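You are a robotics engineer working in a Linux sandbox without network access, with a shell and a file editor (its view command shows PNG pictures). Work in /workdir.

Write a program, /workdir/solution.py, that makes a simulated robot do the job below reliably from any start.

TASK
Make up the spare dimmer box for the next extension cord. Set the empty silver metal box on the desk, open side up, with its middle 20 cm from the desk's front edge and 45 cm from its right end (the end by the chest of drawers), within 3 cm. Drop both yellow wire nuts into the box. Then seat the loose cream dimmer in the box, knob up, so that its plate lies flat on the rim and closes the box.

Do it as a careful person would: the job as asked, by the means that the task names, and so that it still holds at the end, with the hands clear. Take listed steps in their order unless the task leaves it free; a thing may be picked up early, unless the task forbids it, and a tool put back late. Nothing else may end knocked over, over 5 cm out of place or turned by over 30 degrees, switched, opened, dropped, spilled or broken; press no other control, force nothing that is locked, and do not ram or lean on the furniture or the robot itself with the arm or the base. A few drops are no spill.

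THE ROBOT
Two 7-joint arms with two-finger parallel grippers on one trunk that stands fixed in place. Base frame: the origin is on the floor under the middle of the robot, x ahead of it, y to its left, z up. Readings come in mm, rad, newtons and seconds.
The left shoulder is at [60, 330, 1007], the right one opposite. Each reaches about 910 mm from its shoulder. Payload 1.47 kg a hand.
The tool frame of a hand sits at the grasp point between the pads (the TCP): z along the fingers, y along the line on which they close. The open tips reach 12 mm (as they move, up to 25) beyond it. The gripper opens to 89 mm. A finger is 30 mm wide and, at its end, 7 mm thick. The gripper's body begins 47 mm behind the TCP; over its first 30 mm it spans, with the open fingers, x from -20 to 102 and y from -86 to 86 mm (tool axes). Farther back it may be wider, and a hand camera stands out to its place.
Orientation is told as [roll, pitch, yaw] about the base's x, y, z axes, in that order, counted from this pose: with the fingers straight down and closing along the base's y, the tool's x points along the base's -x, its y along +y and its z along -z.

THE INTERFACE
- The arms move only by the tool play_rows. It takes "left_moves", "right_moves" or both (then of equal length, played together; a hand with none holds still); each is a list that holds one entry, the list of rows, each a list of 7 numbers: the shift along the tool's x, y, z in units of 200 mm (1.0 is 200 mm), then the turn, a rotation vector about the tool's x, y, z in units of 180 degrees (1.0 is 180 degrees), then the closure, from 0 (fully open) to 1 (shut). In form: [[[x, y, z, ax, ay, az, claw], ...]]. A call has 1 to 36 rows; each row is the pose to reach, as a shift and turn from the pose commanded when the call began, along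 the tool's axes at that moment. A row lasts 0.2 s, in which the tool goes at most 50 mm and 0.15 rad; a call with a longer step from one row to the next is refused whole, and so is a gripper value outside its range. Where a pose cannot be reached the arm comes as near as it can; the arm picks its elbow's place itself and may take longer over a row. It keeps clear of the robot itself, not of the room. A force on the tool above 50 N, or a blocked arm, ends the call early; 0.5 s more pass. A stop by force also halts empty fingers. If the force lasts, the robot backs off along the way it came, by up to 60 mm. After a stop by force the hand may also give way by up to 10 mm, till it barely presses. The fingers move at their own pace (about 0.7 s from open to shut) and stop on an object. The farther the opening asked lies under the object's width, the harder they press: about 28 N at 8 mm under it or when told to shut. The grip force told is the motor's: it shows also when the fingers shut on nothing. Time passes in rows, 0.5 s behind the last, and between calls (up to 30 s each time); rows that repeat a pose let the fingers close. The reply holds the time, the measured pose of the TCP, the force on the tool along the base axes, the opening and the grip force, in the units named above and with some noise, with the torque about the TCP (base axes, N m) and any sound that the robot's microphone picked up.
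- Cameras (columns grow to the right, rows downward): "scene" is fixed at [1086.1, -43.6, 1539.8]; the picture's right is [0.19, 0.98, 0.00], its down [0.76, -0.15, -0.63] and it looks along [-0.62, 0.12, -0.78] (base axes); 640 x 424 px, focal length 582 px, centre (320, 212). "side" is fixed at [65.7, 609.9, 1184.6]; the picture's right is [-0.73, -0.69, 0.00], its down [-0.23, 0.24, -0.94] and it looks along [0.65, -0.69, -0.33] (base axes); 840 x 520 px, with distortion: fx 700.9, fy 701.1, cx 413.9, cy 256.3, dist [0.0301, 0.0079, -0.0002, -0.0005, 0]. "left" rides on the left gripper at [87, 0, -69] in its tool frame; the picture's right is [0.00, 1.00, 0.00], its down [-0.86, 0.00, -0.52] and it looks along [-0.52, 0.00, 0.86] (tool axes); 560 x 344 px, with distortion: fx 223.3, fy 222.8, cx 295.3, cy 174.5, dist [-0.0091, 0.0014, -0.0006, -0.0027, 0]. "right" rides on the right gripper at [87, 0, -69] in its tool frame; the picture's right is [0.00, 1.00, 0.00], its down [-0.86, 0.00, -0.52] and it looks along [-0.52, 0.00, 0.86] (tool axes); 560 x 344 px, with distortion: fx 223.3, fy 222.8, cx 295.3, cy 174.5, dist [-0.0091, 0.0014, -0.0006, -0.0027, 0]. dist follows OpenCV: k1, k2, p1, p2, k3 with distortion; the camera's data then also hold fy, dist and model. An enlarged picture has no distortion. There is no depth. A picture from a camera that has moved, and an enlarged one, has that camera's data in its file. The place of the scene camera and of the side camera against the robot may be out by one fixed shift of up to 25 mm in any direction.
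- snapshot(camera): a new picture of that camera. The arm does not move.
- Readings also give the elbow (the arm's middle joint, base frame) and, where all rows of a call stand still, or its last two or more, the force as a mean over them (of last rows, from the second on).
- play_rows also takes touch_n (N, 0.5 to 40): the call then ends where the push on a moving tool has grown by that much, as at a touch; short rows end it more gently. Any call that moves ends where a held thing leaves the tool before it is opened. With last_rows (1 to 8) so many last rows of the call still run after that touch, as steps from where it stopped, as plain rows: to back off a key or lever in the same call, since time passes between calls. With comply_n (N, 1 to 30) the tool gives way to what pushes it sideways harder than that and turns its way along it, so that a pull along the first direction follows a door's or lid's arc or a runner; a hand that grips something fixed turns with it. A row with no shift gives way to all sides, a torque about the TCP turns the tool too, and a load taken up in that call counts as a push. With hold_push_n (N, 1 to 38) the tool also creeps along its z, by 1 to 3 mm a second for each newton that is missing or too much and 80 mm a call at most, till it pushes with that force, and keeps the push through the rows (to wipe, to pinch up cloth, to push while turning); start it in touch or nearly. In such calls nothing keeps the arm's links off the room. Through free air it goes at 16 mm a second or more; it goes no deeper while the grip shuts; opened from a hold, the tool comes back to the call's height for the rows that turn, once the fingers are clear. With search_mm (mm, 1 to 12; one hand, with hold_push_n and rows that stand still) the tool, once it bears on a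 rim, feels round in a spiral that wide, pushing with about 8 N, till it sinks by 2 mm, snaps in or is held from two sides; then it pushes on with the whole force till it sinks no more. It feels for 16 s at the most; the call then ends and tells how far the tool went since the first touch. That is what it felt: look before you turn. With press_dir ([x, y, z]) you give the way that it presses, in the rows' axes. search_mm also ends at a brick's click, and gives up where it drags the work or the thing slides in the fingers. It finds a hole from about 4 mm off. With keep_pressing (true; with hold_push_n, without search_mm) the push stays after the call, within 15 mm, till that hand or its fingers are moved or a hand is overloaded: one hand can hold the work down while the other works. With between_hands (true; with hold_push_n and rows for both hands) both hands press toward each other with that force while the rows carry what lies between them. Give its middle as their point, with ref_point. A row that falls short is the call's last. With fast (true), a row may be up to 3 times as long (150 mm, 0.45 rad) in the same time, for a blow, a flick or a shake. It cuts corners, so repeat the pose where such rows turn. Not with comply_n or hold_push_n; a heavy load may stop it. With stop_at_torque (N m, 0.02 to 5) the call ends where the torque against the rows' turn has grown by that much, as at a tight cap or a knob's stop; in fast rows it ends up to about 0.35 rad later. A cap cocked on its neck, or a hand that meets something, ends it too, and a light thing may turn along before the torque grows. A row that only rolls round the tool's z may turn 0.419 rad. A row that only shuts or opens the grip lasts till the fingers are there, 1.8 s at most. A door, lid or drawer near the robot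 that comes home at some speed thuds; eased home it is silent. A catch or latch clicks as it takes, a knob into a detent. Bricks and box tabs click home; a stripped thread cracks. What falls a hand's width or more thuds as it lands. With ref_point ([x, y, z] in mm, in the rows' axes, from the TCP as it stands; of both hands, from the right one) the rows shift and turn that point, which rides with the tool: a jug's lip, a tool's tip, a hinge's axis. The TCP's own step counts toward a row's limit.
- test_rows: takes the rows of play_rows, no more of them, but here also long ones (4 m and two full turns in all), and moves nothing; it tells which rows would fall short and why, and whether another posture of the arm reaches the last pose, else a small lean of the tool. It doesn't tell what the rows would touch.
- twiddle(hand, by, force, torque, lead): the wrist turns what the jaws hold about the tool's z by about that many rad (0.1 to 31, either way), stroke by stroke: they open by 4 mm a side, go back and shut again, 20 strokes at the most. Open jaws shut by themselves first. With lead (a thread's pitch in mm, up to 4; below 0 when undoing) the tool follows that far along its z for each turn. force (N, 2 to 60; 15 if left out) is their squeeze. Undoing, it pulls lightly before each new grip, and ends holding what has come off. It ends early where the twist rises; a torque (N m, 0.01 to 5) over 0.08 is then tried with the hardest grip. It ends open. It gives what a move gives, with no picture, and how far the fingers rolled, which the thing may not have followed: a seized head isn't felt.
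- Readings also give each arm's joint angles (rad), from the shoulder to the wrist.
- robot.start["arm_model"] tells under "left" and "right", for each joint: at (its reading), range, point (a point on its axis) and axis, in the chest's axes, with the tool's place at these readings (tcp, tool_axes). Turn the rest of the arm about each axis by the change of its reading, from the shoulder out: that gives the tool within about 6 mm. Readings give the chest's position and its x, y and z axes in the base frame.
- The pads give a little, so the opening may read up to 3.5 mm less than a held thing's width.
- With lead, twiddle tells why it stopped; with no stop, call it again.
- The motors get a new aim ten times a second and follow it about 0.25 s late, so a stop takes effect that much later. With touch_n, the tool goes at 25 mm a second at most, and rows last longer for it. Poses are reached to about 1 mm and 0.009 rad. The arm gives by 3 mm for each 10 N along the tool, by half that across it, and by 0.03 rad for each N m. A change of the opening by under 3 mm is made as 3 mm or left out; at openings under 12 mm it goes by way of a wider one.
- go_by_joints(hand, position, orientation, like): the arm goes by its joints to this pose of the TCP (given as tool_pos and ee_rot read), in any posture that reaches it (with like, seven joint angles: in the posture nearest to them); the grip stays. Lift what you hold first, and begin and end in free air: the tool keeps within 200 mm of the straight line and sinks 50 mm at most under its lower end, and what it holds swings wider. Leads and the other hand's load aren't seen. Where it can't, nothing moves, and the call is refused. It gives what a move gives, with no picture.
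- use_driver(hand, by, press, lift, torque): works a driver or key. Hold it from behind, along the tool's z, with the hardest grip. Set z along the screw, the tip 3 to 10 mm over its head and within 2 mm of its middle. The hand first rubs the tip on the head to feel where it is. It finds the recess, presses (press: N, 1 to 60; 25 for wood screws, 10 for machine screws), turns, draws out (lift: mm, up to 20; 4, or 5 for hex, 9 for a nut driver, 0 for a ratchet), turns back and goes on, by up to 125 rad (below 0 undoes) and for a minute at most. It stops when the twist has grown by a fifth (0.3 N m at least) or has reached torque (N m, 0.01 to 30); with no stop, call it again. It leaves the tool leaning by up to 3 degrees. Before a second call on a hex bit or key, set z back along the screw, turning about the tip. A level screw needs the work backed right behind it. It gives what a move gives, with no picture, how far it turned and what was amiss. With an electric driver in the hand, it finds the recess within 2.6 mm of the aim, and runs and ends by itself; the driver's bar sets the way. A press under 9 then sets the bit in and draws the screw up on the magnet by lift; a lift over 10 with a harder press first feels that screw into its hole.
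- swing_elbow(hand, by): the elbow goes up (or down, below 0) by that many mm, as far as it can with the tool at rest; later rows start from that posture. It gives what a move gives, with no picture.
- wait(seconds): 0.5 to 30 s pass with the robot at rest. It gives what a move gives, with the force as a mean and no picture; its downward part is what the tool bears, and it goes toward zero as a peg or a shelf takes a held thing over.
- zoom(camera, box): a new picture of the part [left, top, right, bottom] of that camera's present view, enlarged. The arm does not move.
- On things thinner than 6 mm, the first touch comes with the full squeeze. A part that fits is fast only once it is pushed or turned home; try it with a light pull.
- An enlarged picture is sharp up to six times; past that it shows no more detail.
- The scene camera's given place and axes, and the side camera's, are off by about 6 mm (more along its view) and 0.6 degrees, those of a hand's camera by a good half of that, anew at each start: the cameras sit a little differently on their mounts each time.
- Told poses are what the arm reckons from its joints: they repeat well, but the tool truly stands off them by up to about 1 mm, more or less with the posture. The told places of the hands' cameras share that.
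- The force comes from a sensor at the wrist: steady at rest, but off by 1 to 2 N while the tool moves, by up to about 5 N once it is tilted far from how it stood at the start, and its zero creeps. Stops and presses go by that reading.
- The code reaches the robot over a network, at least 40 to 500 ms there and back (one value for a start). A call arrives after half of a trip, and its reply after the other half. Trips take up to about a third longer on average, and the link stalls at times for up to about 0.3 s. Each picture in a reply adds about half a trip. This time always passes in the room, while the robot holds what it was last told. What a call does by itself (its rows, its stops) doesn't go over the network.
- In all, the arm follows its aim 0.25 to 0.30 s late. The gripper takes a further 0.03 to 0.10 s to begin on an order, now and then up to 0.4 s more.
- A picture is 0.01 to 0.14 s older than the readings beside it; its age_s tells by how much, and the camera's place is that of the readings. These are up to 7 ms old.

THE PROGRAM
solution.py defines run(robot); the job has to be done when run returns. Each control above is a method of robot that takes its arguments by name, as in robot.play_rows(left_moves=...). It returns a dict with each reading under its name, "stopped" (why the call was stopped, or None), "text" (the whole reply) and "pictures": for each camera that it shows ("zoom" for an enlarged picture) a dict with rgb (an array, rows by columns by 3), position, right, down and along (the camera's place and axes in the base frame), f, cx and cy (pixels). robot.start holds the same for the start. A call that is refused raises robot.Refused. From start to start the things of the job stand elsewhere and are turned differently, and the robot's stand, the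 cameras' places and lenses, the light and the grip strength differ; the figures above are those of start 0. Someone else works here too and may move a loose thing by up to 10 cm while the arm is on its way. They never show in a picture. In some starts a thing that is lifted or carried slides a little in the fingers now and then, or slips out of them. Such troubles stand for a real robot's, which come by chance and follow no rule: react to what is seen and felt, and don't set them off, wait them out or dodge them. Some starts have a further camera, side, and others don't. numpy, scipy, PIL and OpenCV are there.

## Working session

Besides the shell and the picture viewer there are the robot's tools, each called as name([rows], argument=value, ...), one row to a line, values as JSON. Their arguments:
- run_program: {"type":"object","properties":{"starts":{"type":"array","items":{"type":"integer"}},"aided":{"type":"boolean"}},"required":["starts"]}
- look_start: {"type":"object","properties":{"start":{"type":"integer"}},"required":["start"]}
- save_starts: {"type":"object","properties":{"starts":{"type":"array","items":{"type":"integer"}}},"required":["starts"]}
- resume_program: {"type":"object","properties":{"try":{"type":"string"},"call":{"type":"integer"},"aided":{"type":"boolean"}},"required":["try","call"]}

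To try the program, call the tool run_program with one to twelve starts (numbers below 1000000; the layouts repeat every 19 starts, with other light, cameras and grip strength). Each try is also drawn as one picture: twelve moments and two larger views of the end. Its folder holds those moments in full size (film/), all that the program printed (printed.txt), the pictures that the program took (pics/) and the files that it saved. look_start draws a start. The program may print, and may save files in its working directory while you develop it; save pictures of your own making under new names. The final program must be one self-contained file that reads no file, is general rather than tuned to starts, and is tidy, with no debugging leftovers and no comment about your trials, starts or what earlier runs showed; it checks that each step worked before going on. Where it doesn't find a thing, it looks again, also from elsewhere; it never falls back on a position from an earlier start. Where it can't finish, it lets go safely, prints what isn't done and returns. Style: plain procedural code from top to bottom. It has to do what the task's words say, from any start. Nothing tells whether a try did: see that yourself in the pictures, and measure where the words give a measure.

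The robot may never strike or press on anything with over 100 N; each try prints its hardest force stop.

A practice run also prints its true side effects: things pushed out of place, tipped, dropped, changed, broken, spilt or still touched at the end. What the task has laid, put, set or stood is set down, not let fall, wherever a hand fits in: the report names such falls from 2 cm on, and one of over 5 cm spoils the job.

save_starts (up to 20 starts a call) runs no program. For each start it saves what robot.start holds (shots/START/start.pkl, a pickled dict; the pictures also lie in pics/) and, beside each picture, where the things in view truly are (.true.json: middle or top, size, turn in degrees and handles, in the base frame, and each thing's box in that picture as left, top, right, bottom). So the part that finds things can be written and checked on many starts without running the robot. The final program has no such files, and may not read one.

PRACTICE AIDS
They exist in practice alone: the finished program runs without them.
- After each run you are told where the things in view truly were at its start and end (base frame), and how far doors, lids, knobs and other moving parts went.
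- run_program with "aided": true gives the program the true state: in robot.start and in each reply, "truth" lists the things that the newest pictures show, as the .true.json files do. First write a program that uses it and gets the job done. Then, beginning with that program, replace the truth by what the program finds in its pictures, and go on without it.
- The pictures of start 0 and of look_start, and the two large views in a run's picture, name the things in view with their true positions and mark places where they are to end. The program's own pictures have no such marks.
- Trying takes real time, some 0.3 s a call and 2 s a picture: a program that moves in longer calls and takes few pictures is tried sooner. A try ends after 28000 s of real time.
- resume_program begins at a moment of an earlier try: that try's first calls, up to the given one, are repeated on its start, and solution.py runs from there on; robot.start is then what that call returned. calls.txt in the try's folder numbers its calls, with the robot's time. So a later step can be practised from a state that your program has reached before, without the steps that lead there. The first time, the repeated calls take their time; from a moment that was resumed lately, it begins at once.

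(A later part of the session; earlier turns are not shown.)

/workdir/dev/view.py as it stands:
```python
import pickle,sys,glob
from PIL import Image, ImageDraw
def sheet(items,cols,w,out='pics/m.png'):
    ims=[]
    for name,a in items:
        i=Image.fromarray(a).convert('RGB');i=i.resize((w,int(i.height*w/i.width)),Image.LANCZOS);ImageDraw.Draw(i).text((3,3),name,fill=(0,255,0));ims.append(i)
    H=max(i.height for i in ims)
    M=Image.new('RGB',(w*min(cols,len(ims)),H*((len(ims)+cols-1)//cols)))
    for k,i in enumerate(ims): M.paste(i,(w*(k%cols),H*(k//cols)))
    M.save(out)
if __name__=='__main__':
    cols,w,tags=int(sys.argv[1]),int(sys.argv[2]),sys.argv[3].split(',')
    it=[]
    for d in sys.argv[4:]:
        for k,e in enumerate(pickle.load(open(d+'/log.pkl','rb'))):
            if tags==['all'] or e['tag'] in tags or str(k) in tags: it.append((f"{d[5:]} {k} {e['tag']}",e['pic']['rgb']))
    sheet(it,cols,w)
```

run_program(starts=[3005,3006,3007,3008,3009,3010,3011,3012,3013,3014,3015,3016])

```text
start 3005: the program ran to its end; ended at 204 s after 100 calls; force stops 0; side effects: none; picture: runs/038_start3005/film.png
truly, at the start (base frame, mm): galvanized metal box middle [563.0, 323.0, 780.0], turned -90.0 degrees; desk front strip top [550.0, 450.0, 760.0], turned -90.0 degrees; yellow wire nut middle [667.0, 139.0, 769.0], turned -48.0 degrees; yellow wire nut middle [447.0, -249.0, 769.0], turned 70.0 degrees; cream dimmer middle [650.0, -321.0, 773.0], turned 97.0 degrees; near clamp screw middle [552.0, 264.0, 787.0], turned to -0.0 degrees (shut 720.0, open 0.0); clamp strap middle [563.0, 264.0, 785.0], slid to 0.1 (shut 2.0, open 0.0); far clamp screw middle [575.0, 264.0, 787.0], turned to -0.0 degrees (shut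 720.0, open 0.0); first plate screw middle [645.0, -280.0, 786.0], turned to -0.0 degrees (shut 1080.0, open 0.0); cream dimmer knob middle [650.0, -321.0, 794.0], turned to 0.0 degrees (shut 0.0, open 300.0); second plate screw middle [655.0, -362.0, 786.0], turned to -0.0 degrees (shut 1080.0, open 0.0); short screwdriver middle [740.0, -168.0, 769.0], turned -82.0 degrees; spare dimmer lead middle [648.0, -395.0, 762.0]; spare dimmer lead middle [669.0, -392.0, 762.0]
truly, at the end (base frame, mm): galvanized metal box middle [613.0, 32.0, 780.0], turned -1.0 degrees; desk front strip top [550.0, 450.0, 760.0], turned -90.0 degrees; yellow wire nut middle [643.0, 42.0, 772.0], turned -79.0 degrees; yellow wire nut middle [636.0, 23.0, 772.0], turned 73.0 degrees; cream dimmer middle [606.0, 32.0, 793.0], turned -1.0 degrees; second plate screw middle [564.0, 32.0, 806.0], turned to 0.0 degrees (shut 1080.0, open 0.0); cream dimmer knob middle [606.0, 32.0, 814.0], turned to 0.0 degrees (shut 0.0, open 300.0); spare dimmer lead middle [576.0, 52.0, 772.0]
truly, parts that move: near clamp screw turns from 720 (shut) to 0 (open) degrees: -0 at the start, -0 to -0 on the way, 0 at the end; clamp strap slides from 2 (shut) to 0 (open) mm: 0.1 at the start, 0.1 to 0.1 on the way, 0.1 at the end; far clamp screw turns from 720 (shut) to 0 (open) degrees: -0 at the start, -0 to -0 on the way, 0 at the end; first plate screw turns from 1080 (shut) to 0 (open) degrees: -0 at the start, -0 to -0 on the way, 0 at the end; cream dimmer knob turns from 0 (shut) to 300 (open) degrees: 0 at the start, 0 to 0 on the way, 0 at the end; second plate screw turns from 1080 (shut) to 0 (open) degrees: -0 at the start, -0 to -0 on the way, 0 at the end
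Done: the box is in its place, with both wire nuts in it and the dimmer seated.

start 3006: the program ran to its end; ended at 173 s after 102 calls; force stops 0; side effects: none; picture: runs/038_start3006/film.png
truly, at the start (base frame, mm): galvanized metal box middle [640.0, 383.0, 780.0], turned -90.0 degrees; desk front strip top [600.0, 350.0, 760.0], turned -90.0 degrees; yellow wire nut middle [517.0, -41.0, 769.0], turned 115.0 degrees; yellow wire nut middle [504.0, -3.0, 769.0], turned -40.0 degrees; cream dimmer middle [657.0, -375.0, 773.0], turned 6.0 degrees; near clamp screw middle [629.0, 324.0, 787.0], turned to -0.0 degrees (shut 720.0, open 0.0); clamp strap middle [640.0, 324.0, 785.0], slid to 0.1 (shut 2.0, open 0.0); far clamp screw middle [652.0, 324.0, 787.0], turned to -0.0 degrees (shut 720.0, open 0.0); spare dimmer lead middle [583.0, -373.0, 762.0]; spare dimmer lead middle [586.0, -394.0, 762.0]; cream dimmer knob middle [657.0, -375.0, 794.0], turned to 0.0 degrees (shut 0.0, open 300.0); short screwdriver middle [790.0, -268.0, 769.0], turned -82.0 degrees
truly, at the end (base frame, mm): galvanized metal box middle [665.0, -69.0, 780.0], turned -1.0 degrees; desk front strip top [600.0, 350.0, 760.0], turned -90.0 degrees; yellow wire nut middle [689.0, -78.0, 772.0], turned 111.0 degrees; yellow wire nut middle [689.0, -57.0, 772.0], turned -18.0 degrees; cream dimmer middle [657.0, -69.0, 793.0], turned -1.0 degrees; second plate screw middle [616.0, -68.0, 806.0], turned to 0.0 degrees (shut 1080.0, open 0.0); spare dimmer lead middle [613.0, -85.0, 779.0]; cream dimmer knob middle [657.0, -69.0, 814.0], turned to 0.0 degrees (shut 0.0, open 300.0)
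truly, parts that move: near clamp screw turns from 720 (shut) to 0 (open) degrees: -0 at the start, -0 to -0 on the way, 0 at the end; clamp strap slides from 2 (shut) to 0 (open) mm: 0.1 at the start, 0.1 to 0.1 on the way, 0.1 at the end; far clamp screw turns from 720 (shut) to 0 (open) degrees: -0 at the start, -0 to -0 on the way, 0 at the end; cream dimmer knob turns from 0 (shut) to 300 (open) degrees: 0 at the start, 0 to 0 on the way, 0 at the end; second plate screw turns from 1080 (shut) to 0 (open) degrees: -0 at the start, -0 to -0 on the way, 0 at the end; first plate screw turns from 1080 (shut) to 0 (open) degrees: -0 at the start, -0 to -0 on the way, 0 at the end; near clamp screw turns from 720 (shut) to 0 (open) degrees: -0 at the start, -0 to -0 on the way, 0 at the end; near clamp screw turns from 720 (shut) to 0 (open) degrees: 0 at the start, 0 to 0 on the way, 0 at the end
Done: the box is in its place, with both wire nuts in it and the dimmer seated.

start 3007: the program ran to its end; ended at 152 s after 94 calls; force stops 0; side effects: none; picture: runs/038_start3007/film.png
truly, at the start (base frame, mm): galvanized metal box middle [761.0, 431.0, 780.0], turned -90.0 degrees; desk front strip top [650.0, 450.0, 760.0], turned -90.0 degrees; yellow wire nut middle [750.0, 170.0, 769.0], turned -45.0 degrees; yellow wire nut middle [578.0, -194.0, 769.0], turned 92.0 degrees; cream dimmer middle [596.0, -321.0, 773.0], turned 128.0 degrees; first plate screw middle [570.0, -288.0, 786.0], turned to -0.0 degrees (shut 1080.0, open 0.0); cream dimmer knob middle [596.0, -321.0, 794.0], turned to 0.0 degrees (shut 0.0, open 300.0); second plate screw middle [621.0, -354.0, 786.0], turned to -0.0 degrees (shut 1080.0, open 0.0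); spare dimmer lead middle [649.0, -372.0, 762.0]; spare dimmer lead middle [632.0, -385.0, 762.0]
truly, at the end (base frame, mm): galvanized metal box middle [718.0, 35.0, 780.0], turned 2.0 degrees; desk front strip top [650.0, 450.0, 760.0], turned -90.0 degrees; yellow wire nut middle [747.0, 45.0, 772.0], turned -44.0 degrees; yellow wire nut middle [743.0, 26.0, 772.0], turned 99.0 degrees; cream dimmer middle [711.0, 34.0, 793.0], turned 2.0 degrees; second plate screw middle [669.0, 33.0, 806.0], turned to 0.0 degrees (shut 1080.0, open 0.0); cream dimmer knob middle [711.0, 34.0, 814.0], turned to 0.0 degrees (shut 0.0, open 300.0); spare dimmer lead middle [680.0, 53.0, 772.0]
truly, parts that move: first plate screw turns from 1080 (shut) to 0 (open) degrees: -0 at the start, -0 to -0 on the way, 0 at the end; cream dimmer knob turns from 0 (shut) to 300 (open) degrees: 0 at the start, 0 to 0 on the way, 0 at the end; second plate screw turns from 1080 (shut) to 0 (open) degrees: -0 at the start, -0 to -0 on the way, 0 at the end; clamp strap slides from 2 (shut) to 0 (open) mm: 0.1 at the start, 0.1 to 0.1 on the way, 0.1 at the end; near clamp screw turns from 720 (shut) to 0 (open) degrees: -0 at the start, -0 to -0 on the way, 0 at the end; far clamp screw turns from 720 (shut) to 0 (open) degrees: -0 at the start, -0 to -0 on the way, 0 at the end; wire stripper handle turns from 0 (shut) to 18 (open) degrees: 0 at the start, 0 to 0 on the way, 0 at the end; white dimmer knob turns from 0 (shut) to 300 (open) degrees: -0 at the start, -0 to -0 on the way, -0 at the end
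Done: the box is in its place, with both wire nuts in it and the dimmer seated.

start 3008: the program ran to its end; ended at 196 s after 108 calls; force stops 0; side effects: none; picture: runs/038_start3008/film.png
truly, at the start (base frame, mm): galvanized metal box middle [705.0, 344.0, 780.0], turned -90.0 degrees; desk front strip top [600.0, 350.0, 760.0], turned -90.0 degrees; yellow wire nut middle [502.0, 261.0, 769.0], turned 18.0 degrees; yellow wire nut middle [550.0, -39.0, 769.0], turned 43.0 degrees; cream dimmer middle [604.0, -220.0, 773.0], turned -41.0 degrees; second plate screw middle [573.0, -193.0, 786.0], turned to -0.0 degrees (shut 1080.0, open 0.0); spare dimmer lead middle [542.0, -180.0, 762.0]; spare dimmer lead middle [556.0, -165.0, 762.0]; cream dimmer knob middle [604.0, -220.0, 794.0], turned to 0.0 degrees (shut 0.0, open 300.0); near clamp screw middle [694.0, 285.0, 787.0], turned to -0.0 degrees (shut 720.0, open 0.0); first plate screw middle [635.0, -247.0, 786.0], turned to -0.0 degrees (shut 1080.0, open 0.0); clamp strap middle [705.0, 285.0, 785.0], slid to 0.1 (shut 2.0, open 0.0); far clamp screw middle [716.0, 285.0, 787.0], turned to -0.0 degrees (shut 720.0, open 0.0)
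truly, at the end (base frame, mm): galvanized metal box middle [663.0, -68.0, 780.0], turned -1.0 degrees; desk front strip top [600.0, 350.0, 760.0], turned -90.0 degrees; yellow wire nut middle [689.0, -58.0, 772.0], turned 14.0 degrees; yellow wire nut middle [687.0, -77.0, 772.0], turned 46.0 degrees; cream dimmer middle [656.0, -68.0, 793.0], turned -1.0 degrees; second plate screw middle [615.0, -67.0, 806.0], turned to 0.0 degrees (shut 1080.0, open 0.0); cream dimmer knob middle [656.0, -68.0, 814.0], turned to 0.0 degrees (shut 0.0, open 300.0); spare dimmer lead middle [626.0, -87.0, 772.0]
truly, parts that move: second plate screw turns from 1080 (shut) to 0 (open) degrees: -0 at the start, -0 to -0 on the way, 0 at the end; cream dimmer knob turns from 0 (shut) to 300 (open) degrees: 0 at the start, 0 to 0 on the way, 0 at the end; near clamp screw turns from 720 (shut) to 0 (open) degrees: -0 at the start, -0 to -0 on the way, 0 at the end; first plate screw turns from 1080 (shut) to 0 (open) degrees: -0 at the start, -0 to -0 on the way, -0 at the end; clamp strap slides from 2 (shut) to 0 (open) mm: 0.1 at the start, 0.1 to 0.1 on the way, 0.1 at the end; far clamp screw turns from 720 (shut) to 0 (open) degrees: -0 at the start, -0 to -0 on the way, 0 at the end; near clamp screw turns from 720 (shut) to 0 (open) degrees: -0 at the start, -0 to -0 on the way, -0 at the end; near clamp screw turns from 720 (shut) to 0 (open) degrees: 0 at the start, 0 to 0 on the way, 0 at the end
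Done: the box is in its place, with both wire nuts in it and the dimmer seated.

start 3009: the program ran to its end; ended at 174 s after 106 calls; force stops 0; side effects: none; picture: runs/038_start3009/film.png
truly, at the start (base frame, mm): galvanized metal box middle [715.0, 261.0, 780.0], turned -90.0 degrees; desk front strip top [600.0, 400.0, 760.0], turned -90.0 degrees; yellow wire nut middle [615.0, 271.0, 769.0], turned -170.0 degrees; yellow wire nut middle [473.0, -132.0, 769.0], turned -106.0 degrees; cream dimmer middle [563.0, -267.0, 773.0], turned 180.0 degrees; near clamp screw middle [704.0, 202.0, 787.0], turned to -0.0 degrees (shut 720.0, open 0.0); clamp strap middle [715.0, 202.0, 785.0], slid to 0.1 (shut 2.0, open 0.0); far clamp screw middle [727.0, 202.0, 787.0], turned to -0.0 degrees (shut 720.0, open 0.0); first plate screw middle [521.0, -267.0, 786.0], turned to -0.0 degrees (shut 1080.0, open 0.0); cream dimmer knob middle [563.0, -267.0, 794.0], turned to 0.0 degrees (shut 0.0, open 300.0); second plate screw middle [604.0, -267.0, 786.0], turned to -0.0 degrees (shut 1080.0, open 0.0); extension cord middle [820.0, 247.0, 764.0]
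truly, at the end (base frame, mm): galvanized metal box middle [663.0, -16.0, 780.0], turned 0.0 degrees; desk front strip top [600.0, 400.0, 760.0], turned -90.0 degrees; yellow wire nut middle [687.0, -2.0, 772.0], turned -171.0 degrees; yellow wire nut middle [687.0, -25.0, 772.0], turned -105.0 degrees; cream dimmer middle [656.0, -16.0, 793.0], turned 0.0 degrees; second plate screw middle [614.0, -16.0, 806.0], turned to -0.0 degrees (shut 1080.0, open 0.0)
truly, parts that move: near clamp screw turns from 720 (shut) to 0 (open) degrees: -0 at the start, -0 to -0 on the way, 0 at the end; clamp strap slides from 2 (shut) to 0 (open) mm: 0.1 at the start, 0.1 to 0.1 on the way, 0.1 at the end; far clamp screw turns from 720 (shut) to 0 (open) degrees: -0 at the start, -0 to -0 on the way, 0 at the end; first plate screw turns from 1080 (shut) to 0 (open) degrees: -0 at the start, -0 to -0 on the way, -0 at the end; cream dimmer knob turns from 0 (shut) to 300 (open) degrees: 0 at the start, 0 to 0 on the way, 0 at the end; second plate screw turns from 1080 (shut) to 0 (open) degrees: -0 at the start, -0 to -0 on the way, -0 at the end; wire stripper handle turns from 0 (shut) to 18 (open) degrees: 0 at the start, 0 to 0 on the way, 0 at the end
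Done: the box is in its place, with both wire nuts in it and the dimmer seated.

start 3010: the program ran to its end; ended at 178 s after 93 calls; force stops 0; side effects: none; picture: runs/038_start3010/film.png
truly, at the start (base frame, mm): galvanized metal box middle [655.0, 365.0, 780.0], turned -90.0 degrees; desk front strip top [600.0, 350.0, 760.0], turned -90.0 degrees; yellow wire nut middle [493.0, 258.0, 769.0], turned 133.0 degrees; yellow wire nut middle [470.0, -170.0, 769.0], turned 26.0 degrees; cream dimmer middle [669.0, -278.0, 773.0], turned -4.0 degrees; spare dimmer lead middle [597.0, -263.0, 762.0]; second plate screw middle [628.0, -276.0, 786.0], turned to -0.0 degrees (shut 1080.0, open 0.0); spare dimmer lead middle [596.0, -284.0, 762.0]; cream dimmer knob middle [669.0, -278.0, 794.0], turned to 0.0 degrees (shut 0.0, open 300.0); first plate screw middle [710.0, -281.0, 786.0], turned to -0.0 degrees (shut 1080.0, open 0.0); short screwdriver middle [790.0, -268.0, 769.0], turned -82.0 degrees
truly, at the end (base frame, mm): galvanized metal box middle [665.0, -66.0, 780.0], turned -1.0 degrees; desk front strip top [600.0, 350.0, 760.0], turned -90.0 degrees; yellow wire nut middle [690.0, -58.0, 772.0], turned 132.0 degrees; yellow wire nut middle [688.0, -76.0, 772.0], turned 19.0 degrees; cream dimmer middle [657.0, -66.0, 793.0], turned -1.0 degrees; second plate screw middle [616.0, -66.0, 806.0], turned to -0.0 degrees (shut 1080.0, open 0.0); cream dimmer knob middle [657.0, -66.0, 814.0], turned to 0.0 degrees (shut 0.0, open 300.0); spare dimmer lead middle [614.0, -73.0, 775.0]
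truly, parts that move: second plate screw turns from 1080 (shut) to 0 (open) degrees: -0 at the start, -0 to -0 on the way, -0 at the end; cream dimmer knob turns from 0 (shut) to 300 (open) degrees: 0 at the start, 0 to 0 on the way, 0 at the end; first plate screw turns from 1080 (shut) to 0 (open) degrees: -0 at the start, -0 to -0 on the way, 0 at the end; near clamp screw turns from 720 (shut) to 0 (open) degrees: -0 at the start, -0 to -0 on the way, 0 at the end; clamp strap slides from 2 (shut) to 0 (open) mm: 0.1 at the start, 0.1 to 0.1 on the way, 0.1 at the end; far clamp screw turns from 720 (shut) to 0 (open) degrees: -0 at the start, -0 to -0 on the way, 0 at the end; near clamp screw turns from 720 (shut) to 0 (open) degrees: -0 at the start, -0 to -0 on the way, 0 at the end; near clamp screw turns from 720 (shut) to 0 (open) degrees: 0 at the start, 0 to 0 on the way, 0 at the end
Done: the box is in its place, with both wire nuts in it and the dimmer seated.

start 3011: the program ran to its end; ended at 184 s after 107 calls; force stops 0; side effects: none; picture: runs/038_start3011/film.png
truly, at the start (base frame, mm): galvanized metal box middle [657.0, 190.0, 780.0], turned -90.0 degrees; desk front strip top [600.0, 400.0, 760.0], turned -90.0 degrees; yellow wire nut middle [522.0, 144.0, 769.0], turned 19.0 degrees; yellow wire nut middle [472.0, -330.0, 769.0], turned -7.0 degrees; cream dimmer middle [582.0, -389.0, 773.0], turned -27.0 degrees; spare dimmer lead middle [522.0, -347.0, 762.0]; spare dimmer lead middle [512.0, -365.0, 762.0]; cream dimmer knob middle [582.0, -389.0, 794.0], turned to 0.0 degrees (shut 0.0, open 300.0)
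truly, at the end (base frame, mm): galvanized metal box middle [665.0, -18.0, 780.0], turned 0.0 degrees; desk front strip top [600.0, 400.0, 760.0], turned -90.0 degrees; yellow wire nut middle [689.0, -8.0, 772.0], turned 15.0 degrees; yellow wire nut middle [689.0, -28.0, 772.0], turned -13.0 degrees; cream dimmer middle [658.0, -19.0, 793.0], turned 0.0 degrees; second plate screw middle [616.0, -19.0, 806.0], turned to -0.0 degrees (shut 1080.0, open 0.0)
truly, parts that move: cream dimmer knob turns from 0 (shut) to 300 (open) degrees: 0 at the start, 0 to 0 on the way, 0 at the end; clamp strap slides from 2 (shut) to 0 (open) mm: 0.1 at the start, 0.1 to 0.1 on the way, 0.1 at the end; second plate screw turns from 1080 (shut) to 0 (open) degrees: -0 at the start, -0 to -0 on the way, -0 at the end; first plate screw turns from 1080 (shut) to 0 (open) degrees: -0 at the start, -0 to -0 on the way, -0 at the end; near clamp screw turns from 720 (shut) to 0 (open) degrees: -0 at the start, -0 to -0 on the way, 0 at the end; far clamp screw turns from 720 (shut) to 0 (open) degrees: -0 at the start, -0 to -0 on the way, 0 at the end
Done: the box is in its place, with both wire nuts in it and the dimmer seated.

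start 3012: the program ran to its end; ended at 156 s after 103 calls; force stops 0; side effects: none; picture: runs/038_start3012/film.png
truly, at the start (base frame, mm): galvanized metal box middle [696.0, 219.0, 780.0], turned -90.0 degrees; desk front strip top [650.0, 400.0, 760.0], turned -90.0 degrees; yellow wire nut middle [557.0, -38.0, 769.0], turned -142.0 degrees; yellow wire nut middle [611.0, 64.0, 769.0], turned 147.0 degrees; cream dimmer middle [601.0, -225.0, 773.0], turned 112.0 degrees; near clamp screw middle [685.0, 160.0, 787.0], turned to -0.0 degrees (shut 720.0, open 0.0); first plate screw middle [585.0, -187.0, 786.0], turned to -0.0 degrees (shut 1080.0, open 0.0); clamp strap middle [696.0, 160.0, 785.0], slid to 0.1 (shut 2.0, open 0.0); far clamp screw middle [708.0, 160.0, 787.0], turned to -0.0 degrees (shut 720.0, open 0.0); cream dimmer knob middle [601.0, -225.0, 794.0], turned to 0.0 degrees (shut 0.0, open 300.0); second plate screw middle [616.0, -264.0, 786.0], turned to -0.0 degrees (shut 1080.0, open 0.0); spare dimmer lead middle [619.0, -297.0, 762.0]; spare dimmer lead middle [638.0, -289.0, 762.0]
truly, at the end (base frame, mm): galvanized metal box middle [715.0, -21.0, 780.0], turned -1.0 degrees; desk front strip top [650.0, 400.0, 760.0], turned -90.0 degrees; yellow wire nut middle [739.0, -31.0, 772.0], turned -139.0 degrees; yellow wire nut middle [738.0, -10.0, 772.0], turned 144.0 degrees; cream dimmer middle [708.0, -21.0, 793.0], turned -1.0 degrees
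truly, parts that move: near clamp screw turns from 720 (shut) to 0 (open) degrees: -0 at the start, -0 to -0 on the way, 0 at the end; first plate screw turns from 1080 (shut) to 0 (open) degrees: -0 at the start, -0 to -0 on the way, 0 at the end; clamp strap slides from 2 (shut) to 0 (open) mm: 0.1 at the start, 0.1 to 0.1 on the way, 0.1 at the end; far clamp screw turns from 720 (shut) to 0 (open) degrees: -0 at the start, -0 to -0 on the way, 0 at the end; cream dimmer knob turns from 0 (shut) to 300 (open) degrees: 0 at the start, 0 to 0 on the way, 0 at the end; second plate screw turns from 1080 (shut) to 0 (open) degrees: -0 at the start, -0 to -0 on the way, 0 at the end; wire stripper handle turns from 0 (shut) to 18 (open) degrees: 0 at the start, 0 to 0 on the way, 0 at the end
Done: the box is in its place, with both wire nuts in it and the dimmer seated.

start 3013: the program ran to its end; ended at 151 s after 97 calls; force stops 0; side effects: none; picture: runs/038_start3013/film.png
truly, at the start (base frame, mm): galvanized metal box middle [619.0, 401.0, 780.0], turned -90.0 degrees; desk front strip top [600.0, 450.0, 760.0], turned -90.0 degrees; yellow wire nut middle [644.0, 202.0, 769.0], turned 49.0 degrees; yellow wire nut middle [700.0, -231.0, 769.0], turned 54.0 degrees; cream dimmer middle [515.0, -204.0, 773.0], turned 111.0 degrees; cream dimmer knob middle [515.0, -204.0, 794.0], turned to 0.0 degrees (shut 0.0, open 300.0); spare dimmer lead middle [531.0, -276.0, 762.0]; spare dimmer lead middle [551.0, -268.0, 762.0]; short screwdriver middle [790.0, -168.0, 769.0], turned -82.0 degrees
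truly, at the end (base frame, mm): galvanized metal box middle [666.0, 34.0, 780.0], turned 0.0 degrees; desk front strip top [600.0, 450.0, 760.0], turned -90.0 degrees; yellow wire nut middle [690.0, 45.0, 772.0], turned 46.0 degrees; yellow wire nut middle [692.0, 26.0, 772.0], turned 46.0 degrees; cream dimmer middle [658.0, 34.0, 793.0], turned 0.0 degrees; second plate screw middle [617.0, 34.0, 806.0], turned to 0.0 degrees (shut 1080.0, open 0.0); cream dimmer knob middle [658.0, 34.0, 814.0], turned to 0.0 degrees (shut 0.0, open 300.0); spare dimmer lead middle [616.0, 49.0, 774.0]
truly, parts that move: cream dimmer knob turns from 0 (shut) to 300 (open) degrees: 0 at the start, 0 to 0 on the way, 0 at the end; second plate screw turns from 1080 (shut) to 0 (open) degrees: -0 at the start, -0 to -0 on the way, 0 at the end; first plate screw turns from 1080 (shut) to 0 (open) degrees: -0 at the start, -0 to -0 on the way, 0 at the end; near clamp screw turns from 720 (shut) to 0 (open) degrees: -0 at the start, -0 to -0 on the way, 0 at the end; far clamp screw turns from 720 (shut) to 0 (open) degrees: -0 at the start, -0 to -0 on the way, 0 at the end; clamp strap slides from 2 (shut) to 0 (open) mm: 0.1 at the start, 0.1 to 0.1 on the way, 0.1 at the end
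Done: the box is in its place, with both wire nuts in it and the dimmer seated.

start 3014: the program ran to its end; ended at 151 s after 101 calls; force stops 0; side effects: none; picture: runs/038_start3014/film.png
truly, at the start (base frame, mm): galvanized metal box middle [743.0, 233.0, 780.0], turned -90.0 degrees; desk front strip top [650.0, 450.0, 760.0], turned -90.0 degrees; yellow wire nut middle [712.0, 131.0, 769.0], turned 157.0 degrees; yellow wire nut middle [517.0, 102.0, 769.0], turned -131.0 degrees; cream dimmer middle [738.0, -233.0, 773.0], turned 103.0 degrees; cream dimmer knob middle [738.0, -233.0, 794.0], turned to 0.0 degrees (shut 0.0, open 300.0); spare dimmer lead middle [744.0, -306.0, 762.0]
truly, at the end (base frame, mm): galvanized metal box middle [717.0, 32.0, 780.0], turned 0.0 degrees; desk front strip top [650.0, 450.0, 760.0], turned -90.0 degrees; yellow wire nut middle [740.0, 22.0, 772.0], turned 161.0 degrees; yellow wire nut middle [739.0, 42.0, 772.0], turned -135.0 degrees; cream dimmer middle [709.0, 32.0, 793.0], turned 0.0 degrees
truly, parts that move: cream dimmer knob turns from 0 (shut) to 300 (open) degrees: 0 at the start, 0 to 0 on the way, 0 at the end; first plate screw turns from 1080 (shut) to 0 (open) degrees: -0 at the start, -0 to -0 on the way, 0 at the end; second plate screw turns from 1080 (shut) to 0 (open) degrees: -0 at the start, -0 to -0 on the way, 0 at the end; clamp strap slides from 2 (shut) to 0 (open) mm: 0.1 at the start, 0.1 to 0.1 on the way, 0.1 at the end; near clamp screw turns from 720 (shut) to 0 (open) degrees: -0 at the start, -0 to -0 on the way, 0 at the end; far clamp screw turns from 720 (shut) to 0 (open) degrees: -0 at the start, -0 to -0 on the way, 0 at the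 end; wire stripper handle turns from 0 (shut) to 18 (open) degrees: 0 at the start, 0 to 0 on the way, 0 at the end
Done: the box is in its place, with both wire nuts in it and the dimmer seated.

start 3015: the program ran to its end; ended at 178 s after 98 calls; force stops 0; side effects: none; picture: runs/038_start3015/film.png
truly, at the start (base frame, mm): galvanized metal box middle [722.0, 193.0, 780.0], turned -90.0 degrees; desk front strip top [650.0, 400.0, 760.0], turned -90.0 degrees; yellow wire nut middle [698.0, 293.0, 769.0], turned -1.0 degrees; yellow wire nut middle [736.0, 91.0, 769.0], turned 24.0 degrees; cream dimmer middle [571.0, -285.0, 773.0], turned 126.0 degrees; cream dimmer knob middle [571.0, -285.0, 794.0], turned to 0.0 degrees (shut 0.0, open 300.0); second plate screw middle [595.0, -319.0, 786.0], turned to -0.0 degrees (shut 1080.0, open 0.0); spare dimmer lead middle [605.0, -350.0, 762.0]; spare dimmer lead middle [622.0, -338.0, 762.0]; near clamp screw middle [711.0, 134.0, 787.0], turned to -0.0 degrees (shut 720.0, open 0.0); clamp strap middle [722.0, 134.0, 785.0], slid to 0.1 (shut 2.0, open 0.0); far clamp screw middle [733.0, 134.0, 787.0], turned to -0.0 degrees (shut 720.0, open 0.0)
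truly, at the end (base frame, mm): galvanized metal box middle [717.0, -17.0, 780.0], turned 0.0 degrees; desk front strip top [650.0, 400.0, 760.0], turned -90.0 degrees; yellow wire nut middle [742.0, -6.0, 772.0], turned -1.0 degrees; yellow wire nut middle [740.0, -25.0, 772.0], turned 17.0 degrees; cream dimmer middle [710.0, -17.0, 793.0], turned 0.0 degrees
truly, parts that move: cream dimmer knob turns from 0 (shut) to 300 (open) degrees: 0 at the start, 0 to 0 on the way, 0 at the end; second plate screw turns from 1080 (shut) to 0 (open) degrees: -0 at the start, -0 to -0 on the way, 0 at the end; near clamp screw turns from 720 (shut) to 0 (open) degrees: -0 at the start, -0 to -0 on the way, 0 at the end; clamp strap slides from 2 (shut) to 0 (open) mm: 0.1 at the start, 0.1 to 0.1 on the way, 0.1 at the end; far clamp screw turns from 720 (shut) to 0 (open) degrees: -0 at the start, -0 to -0 on the way, 0 at the end; first plate screw turns from 1080 (shut) to 0 (open) degrees: -0 at the start, -0 to -0 on the way, 0 at the end; wire stripper handle turns from 0 (shut) to 18 (open) degrees: 0 at the start, 0 to 0 on the way, 0 at the end
Done: the box is in its place, with both wire nuts in it and the dimmer seated.

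start 3016: the program ran to its end; ended at 145 s after 96 calls; force stops 0; side effects: none; picture: runs/038_start3016/film.png
truly, at the start (base frame, mm): galvanized metal box middle [682.0, 276.0, 780.0], turned -90.0 degrees; desk front strip top [650.0, 450.0, 760.0], turned -90.0 degrees; yellow wire nut middle [517.0, 4.0, 769.0], turned -110.0 degrees; yellow wire nut middle [561.0, -48.0, 769.0], turned 101.0 degrees; cream dimmer middle [623.0, -227.0, 773.0], turned 87.0 degrees; first plate screw middle [625.0, -186.0, 786.0], turned to -0.0 degrees (shut 1080.0, open 0.0); cream dimmer knob middle [623.0, -227.0, 794.0], turned to 0.0 degrees (shut 0.0, open 300.0); second plate screw middle [621.0, -269.0, 786.0], turned to -0.0 degrees (shut 1080.0, open 0.0); spare dimmer lead middle [609.0, -299.0, 762.0]
truly, at the end (base frame, mm): galvanized metal box middle [718.0, 32.0, 780.0], turned 0.0 degrees; desk front strip top [650.0, 450.0, 760.0], turned -90.0 degrees; yellow wire nut middle [741.0, 41.0, 772.0], turned -111.0 degrees; yellow wire nut middle [741.0, 21.0, 772.0], turned 101.0 degrees; cream dimmer middle [710.0, 31.0, 793.0], turned 0.0 degrees; second plate screw middle [669.0, 31.0, 806.0], turned to 0.0 degrees (shut 1080.0, open 0.0); cream dimmer knob middle [710.0, 31.0, 814.0], turned to 0.0 degrees (shut 0.0, open 300.0); spare dimmer lead middle [680.0, 51.0, 772.0]
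truly, parts that move: first plate screw turns from 1080 (shut) to 0 (open) degrees: -0 at the start, -0 to -0 on the way, -0 at the end; cream dimmer knob turns from 0 (shut) to 300 (open) degrees: 0 at the start, 0 to 0 on the way, 0 at the end; second plate screw turns from 1080 (shut) to 0 (open) degrees: -0 at the start, -0 to -0 on the way, 0 at the end; near clamp screw turns from 720 (shut) to 0 (open) degrees: -0 at the start, -0 to -0 on the way, 0 at the end; clamp strap slides from 2 (shut) to 0 (open) mm: 0.1 at the start, 0.1 to 0.1 on the way, 0.1 at the end; far clamp screw turns from 720 (shut) to 0 (open) degrees: -0 at the start, -0 to -0 on the way, 0 at the end
Done: the box is in its place, with both wire nuts in it and the dimmer seated.
```

```bash
cd /workdir; ls runs/038_start3005 runs/038_start3005/pics | head -20; cat > dev/ends.py <<'E'
import sys,glob,numpy as np
sys.path.insert(0,'dev')
from view import sheet
from PIL import Image
it=[]
for d in sys.argv[1:]:
    P=sorted(glob.glob(d+'/pics/*zoom*.png')+glob.glob(d+'/pics/*zoom*.jpg'))
    calls=[l.split()[-1] for l in open(d+'/calls.txt') if l[0].isdigit()]
    seq=''.join({'zoom':'|','play_rows':'.','go_by_joints':'j'}.get(c,'?') for c in calls)
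    print(d[5:],seq.count('|'),seq.replace('.j.',''))
    a=Image.open(P[-1]).convert('RGB'); w,h=a.size; a=a.crop((w//2-h//3,0,w//2+h//3,h)).resize((133,200))
    b=Image.open(d+'/film.png').convert('RGB').crop((140,800,340,950)).resize((267,200))
    it.append((d[5:],np.hstack([np.array(a),np.array(b)])))
sheet(it,3,400)
E
python3 dev/ends.py runs/038_*
```

```text
runs/038_start3005:
calls.txt
film
film.png
pics
printed.txt
solution.py

runs/038_start3005/pics:
000_left.json
000_left.png
000_right.json
000_right.png
000_scene.json
000_scene.png
000_side.json
000_side.png
006_zoom.json
006_zoom.png
009_zoom.json
038_start3005 32 .|.|.|.|.|.|.|.|.|.|.|.|.......|.|.|.|....|.....|.|.|.|....|.....|.|.|.|.|....|.|...|..|....|.
038_start3006 32 .|.|.|.|.|.|.|.|.|.|.|.|.......|.|.|.|....|.....|.|.|.|....|.....|.|.|.|.|...|.|...|..|....|.
038_start3007 32 .|.|.|.|.|.|.|.|.|.|.|.|.......|.|.|.|....|.....|.|.|.|....|.....|.|.|.|.|....|.|...|..|....|.
038_start3008 37 .|.|.|.|.|.|.|.|.|.|.|.|.......|.|.|.|....|.....|.|.|.|.|.|.|.|....|.....|..|.|.|.|...|.|...|..|..|....|.
038_start3009 36 .|.|.|.|.|.|.|.|.|.|.|.|.......|.|.|.|.|.|.|.|....|.....|.|.|.|....|.....|.|.|.|..|....|.|...|..|....|.
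038_start3010 32 .|.|.|.|.|.|.|.|.|.|.|.|.......|.|.|.|....|.....|.|.|.|....|.....|.|.|.|.|...|.|...|..|....|.
038_start3011 37 .|.|.|.|.|.|.|.|.|.|.|.|.......|.|.|.|.|.|.|.|....|.....|.|.|.|.|....|.....|.|.|.|.|....|.|...|..|....|.
038_start3012 32 .|.|.|.|.|.|.|.|.|.|.|.|.......|.|.|.|....|.....|.|.|.|....|.....|.|.|.|.|....|.|...|..|....|.
038_start3013 33 .|.|.|.|.|.|.|.|.|.|.|.|.......|.|.|.|....|.....|.|.|.|....|.....|.|.|.|.|....|.|...|..|..|....|.
038_start3014 32 .|.|.|.|.|.|.|.|.|.|.|.|.......|.|.|.|....|.....|.|.|.|....|.....|..|.|.|.|....|.|...|..|....|.
038_start3015 32 .|.|.|.|.|.|.|.|.|.|.|.|.......|.|.|.|....|.....|.|.|.|....|.....|..|.|.|.|....|.|...|..|....|.
038_start3016 33 .|.|.|.|.|.|.|.|.|.|.|.|.|.......|.|.|.|....|.....|.|.|.|....|.....|.|.|.|.|....|.|...|..|....|.
```

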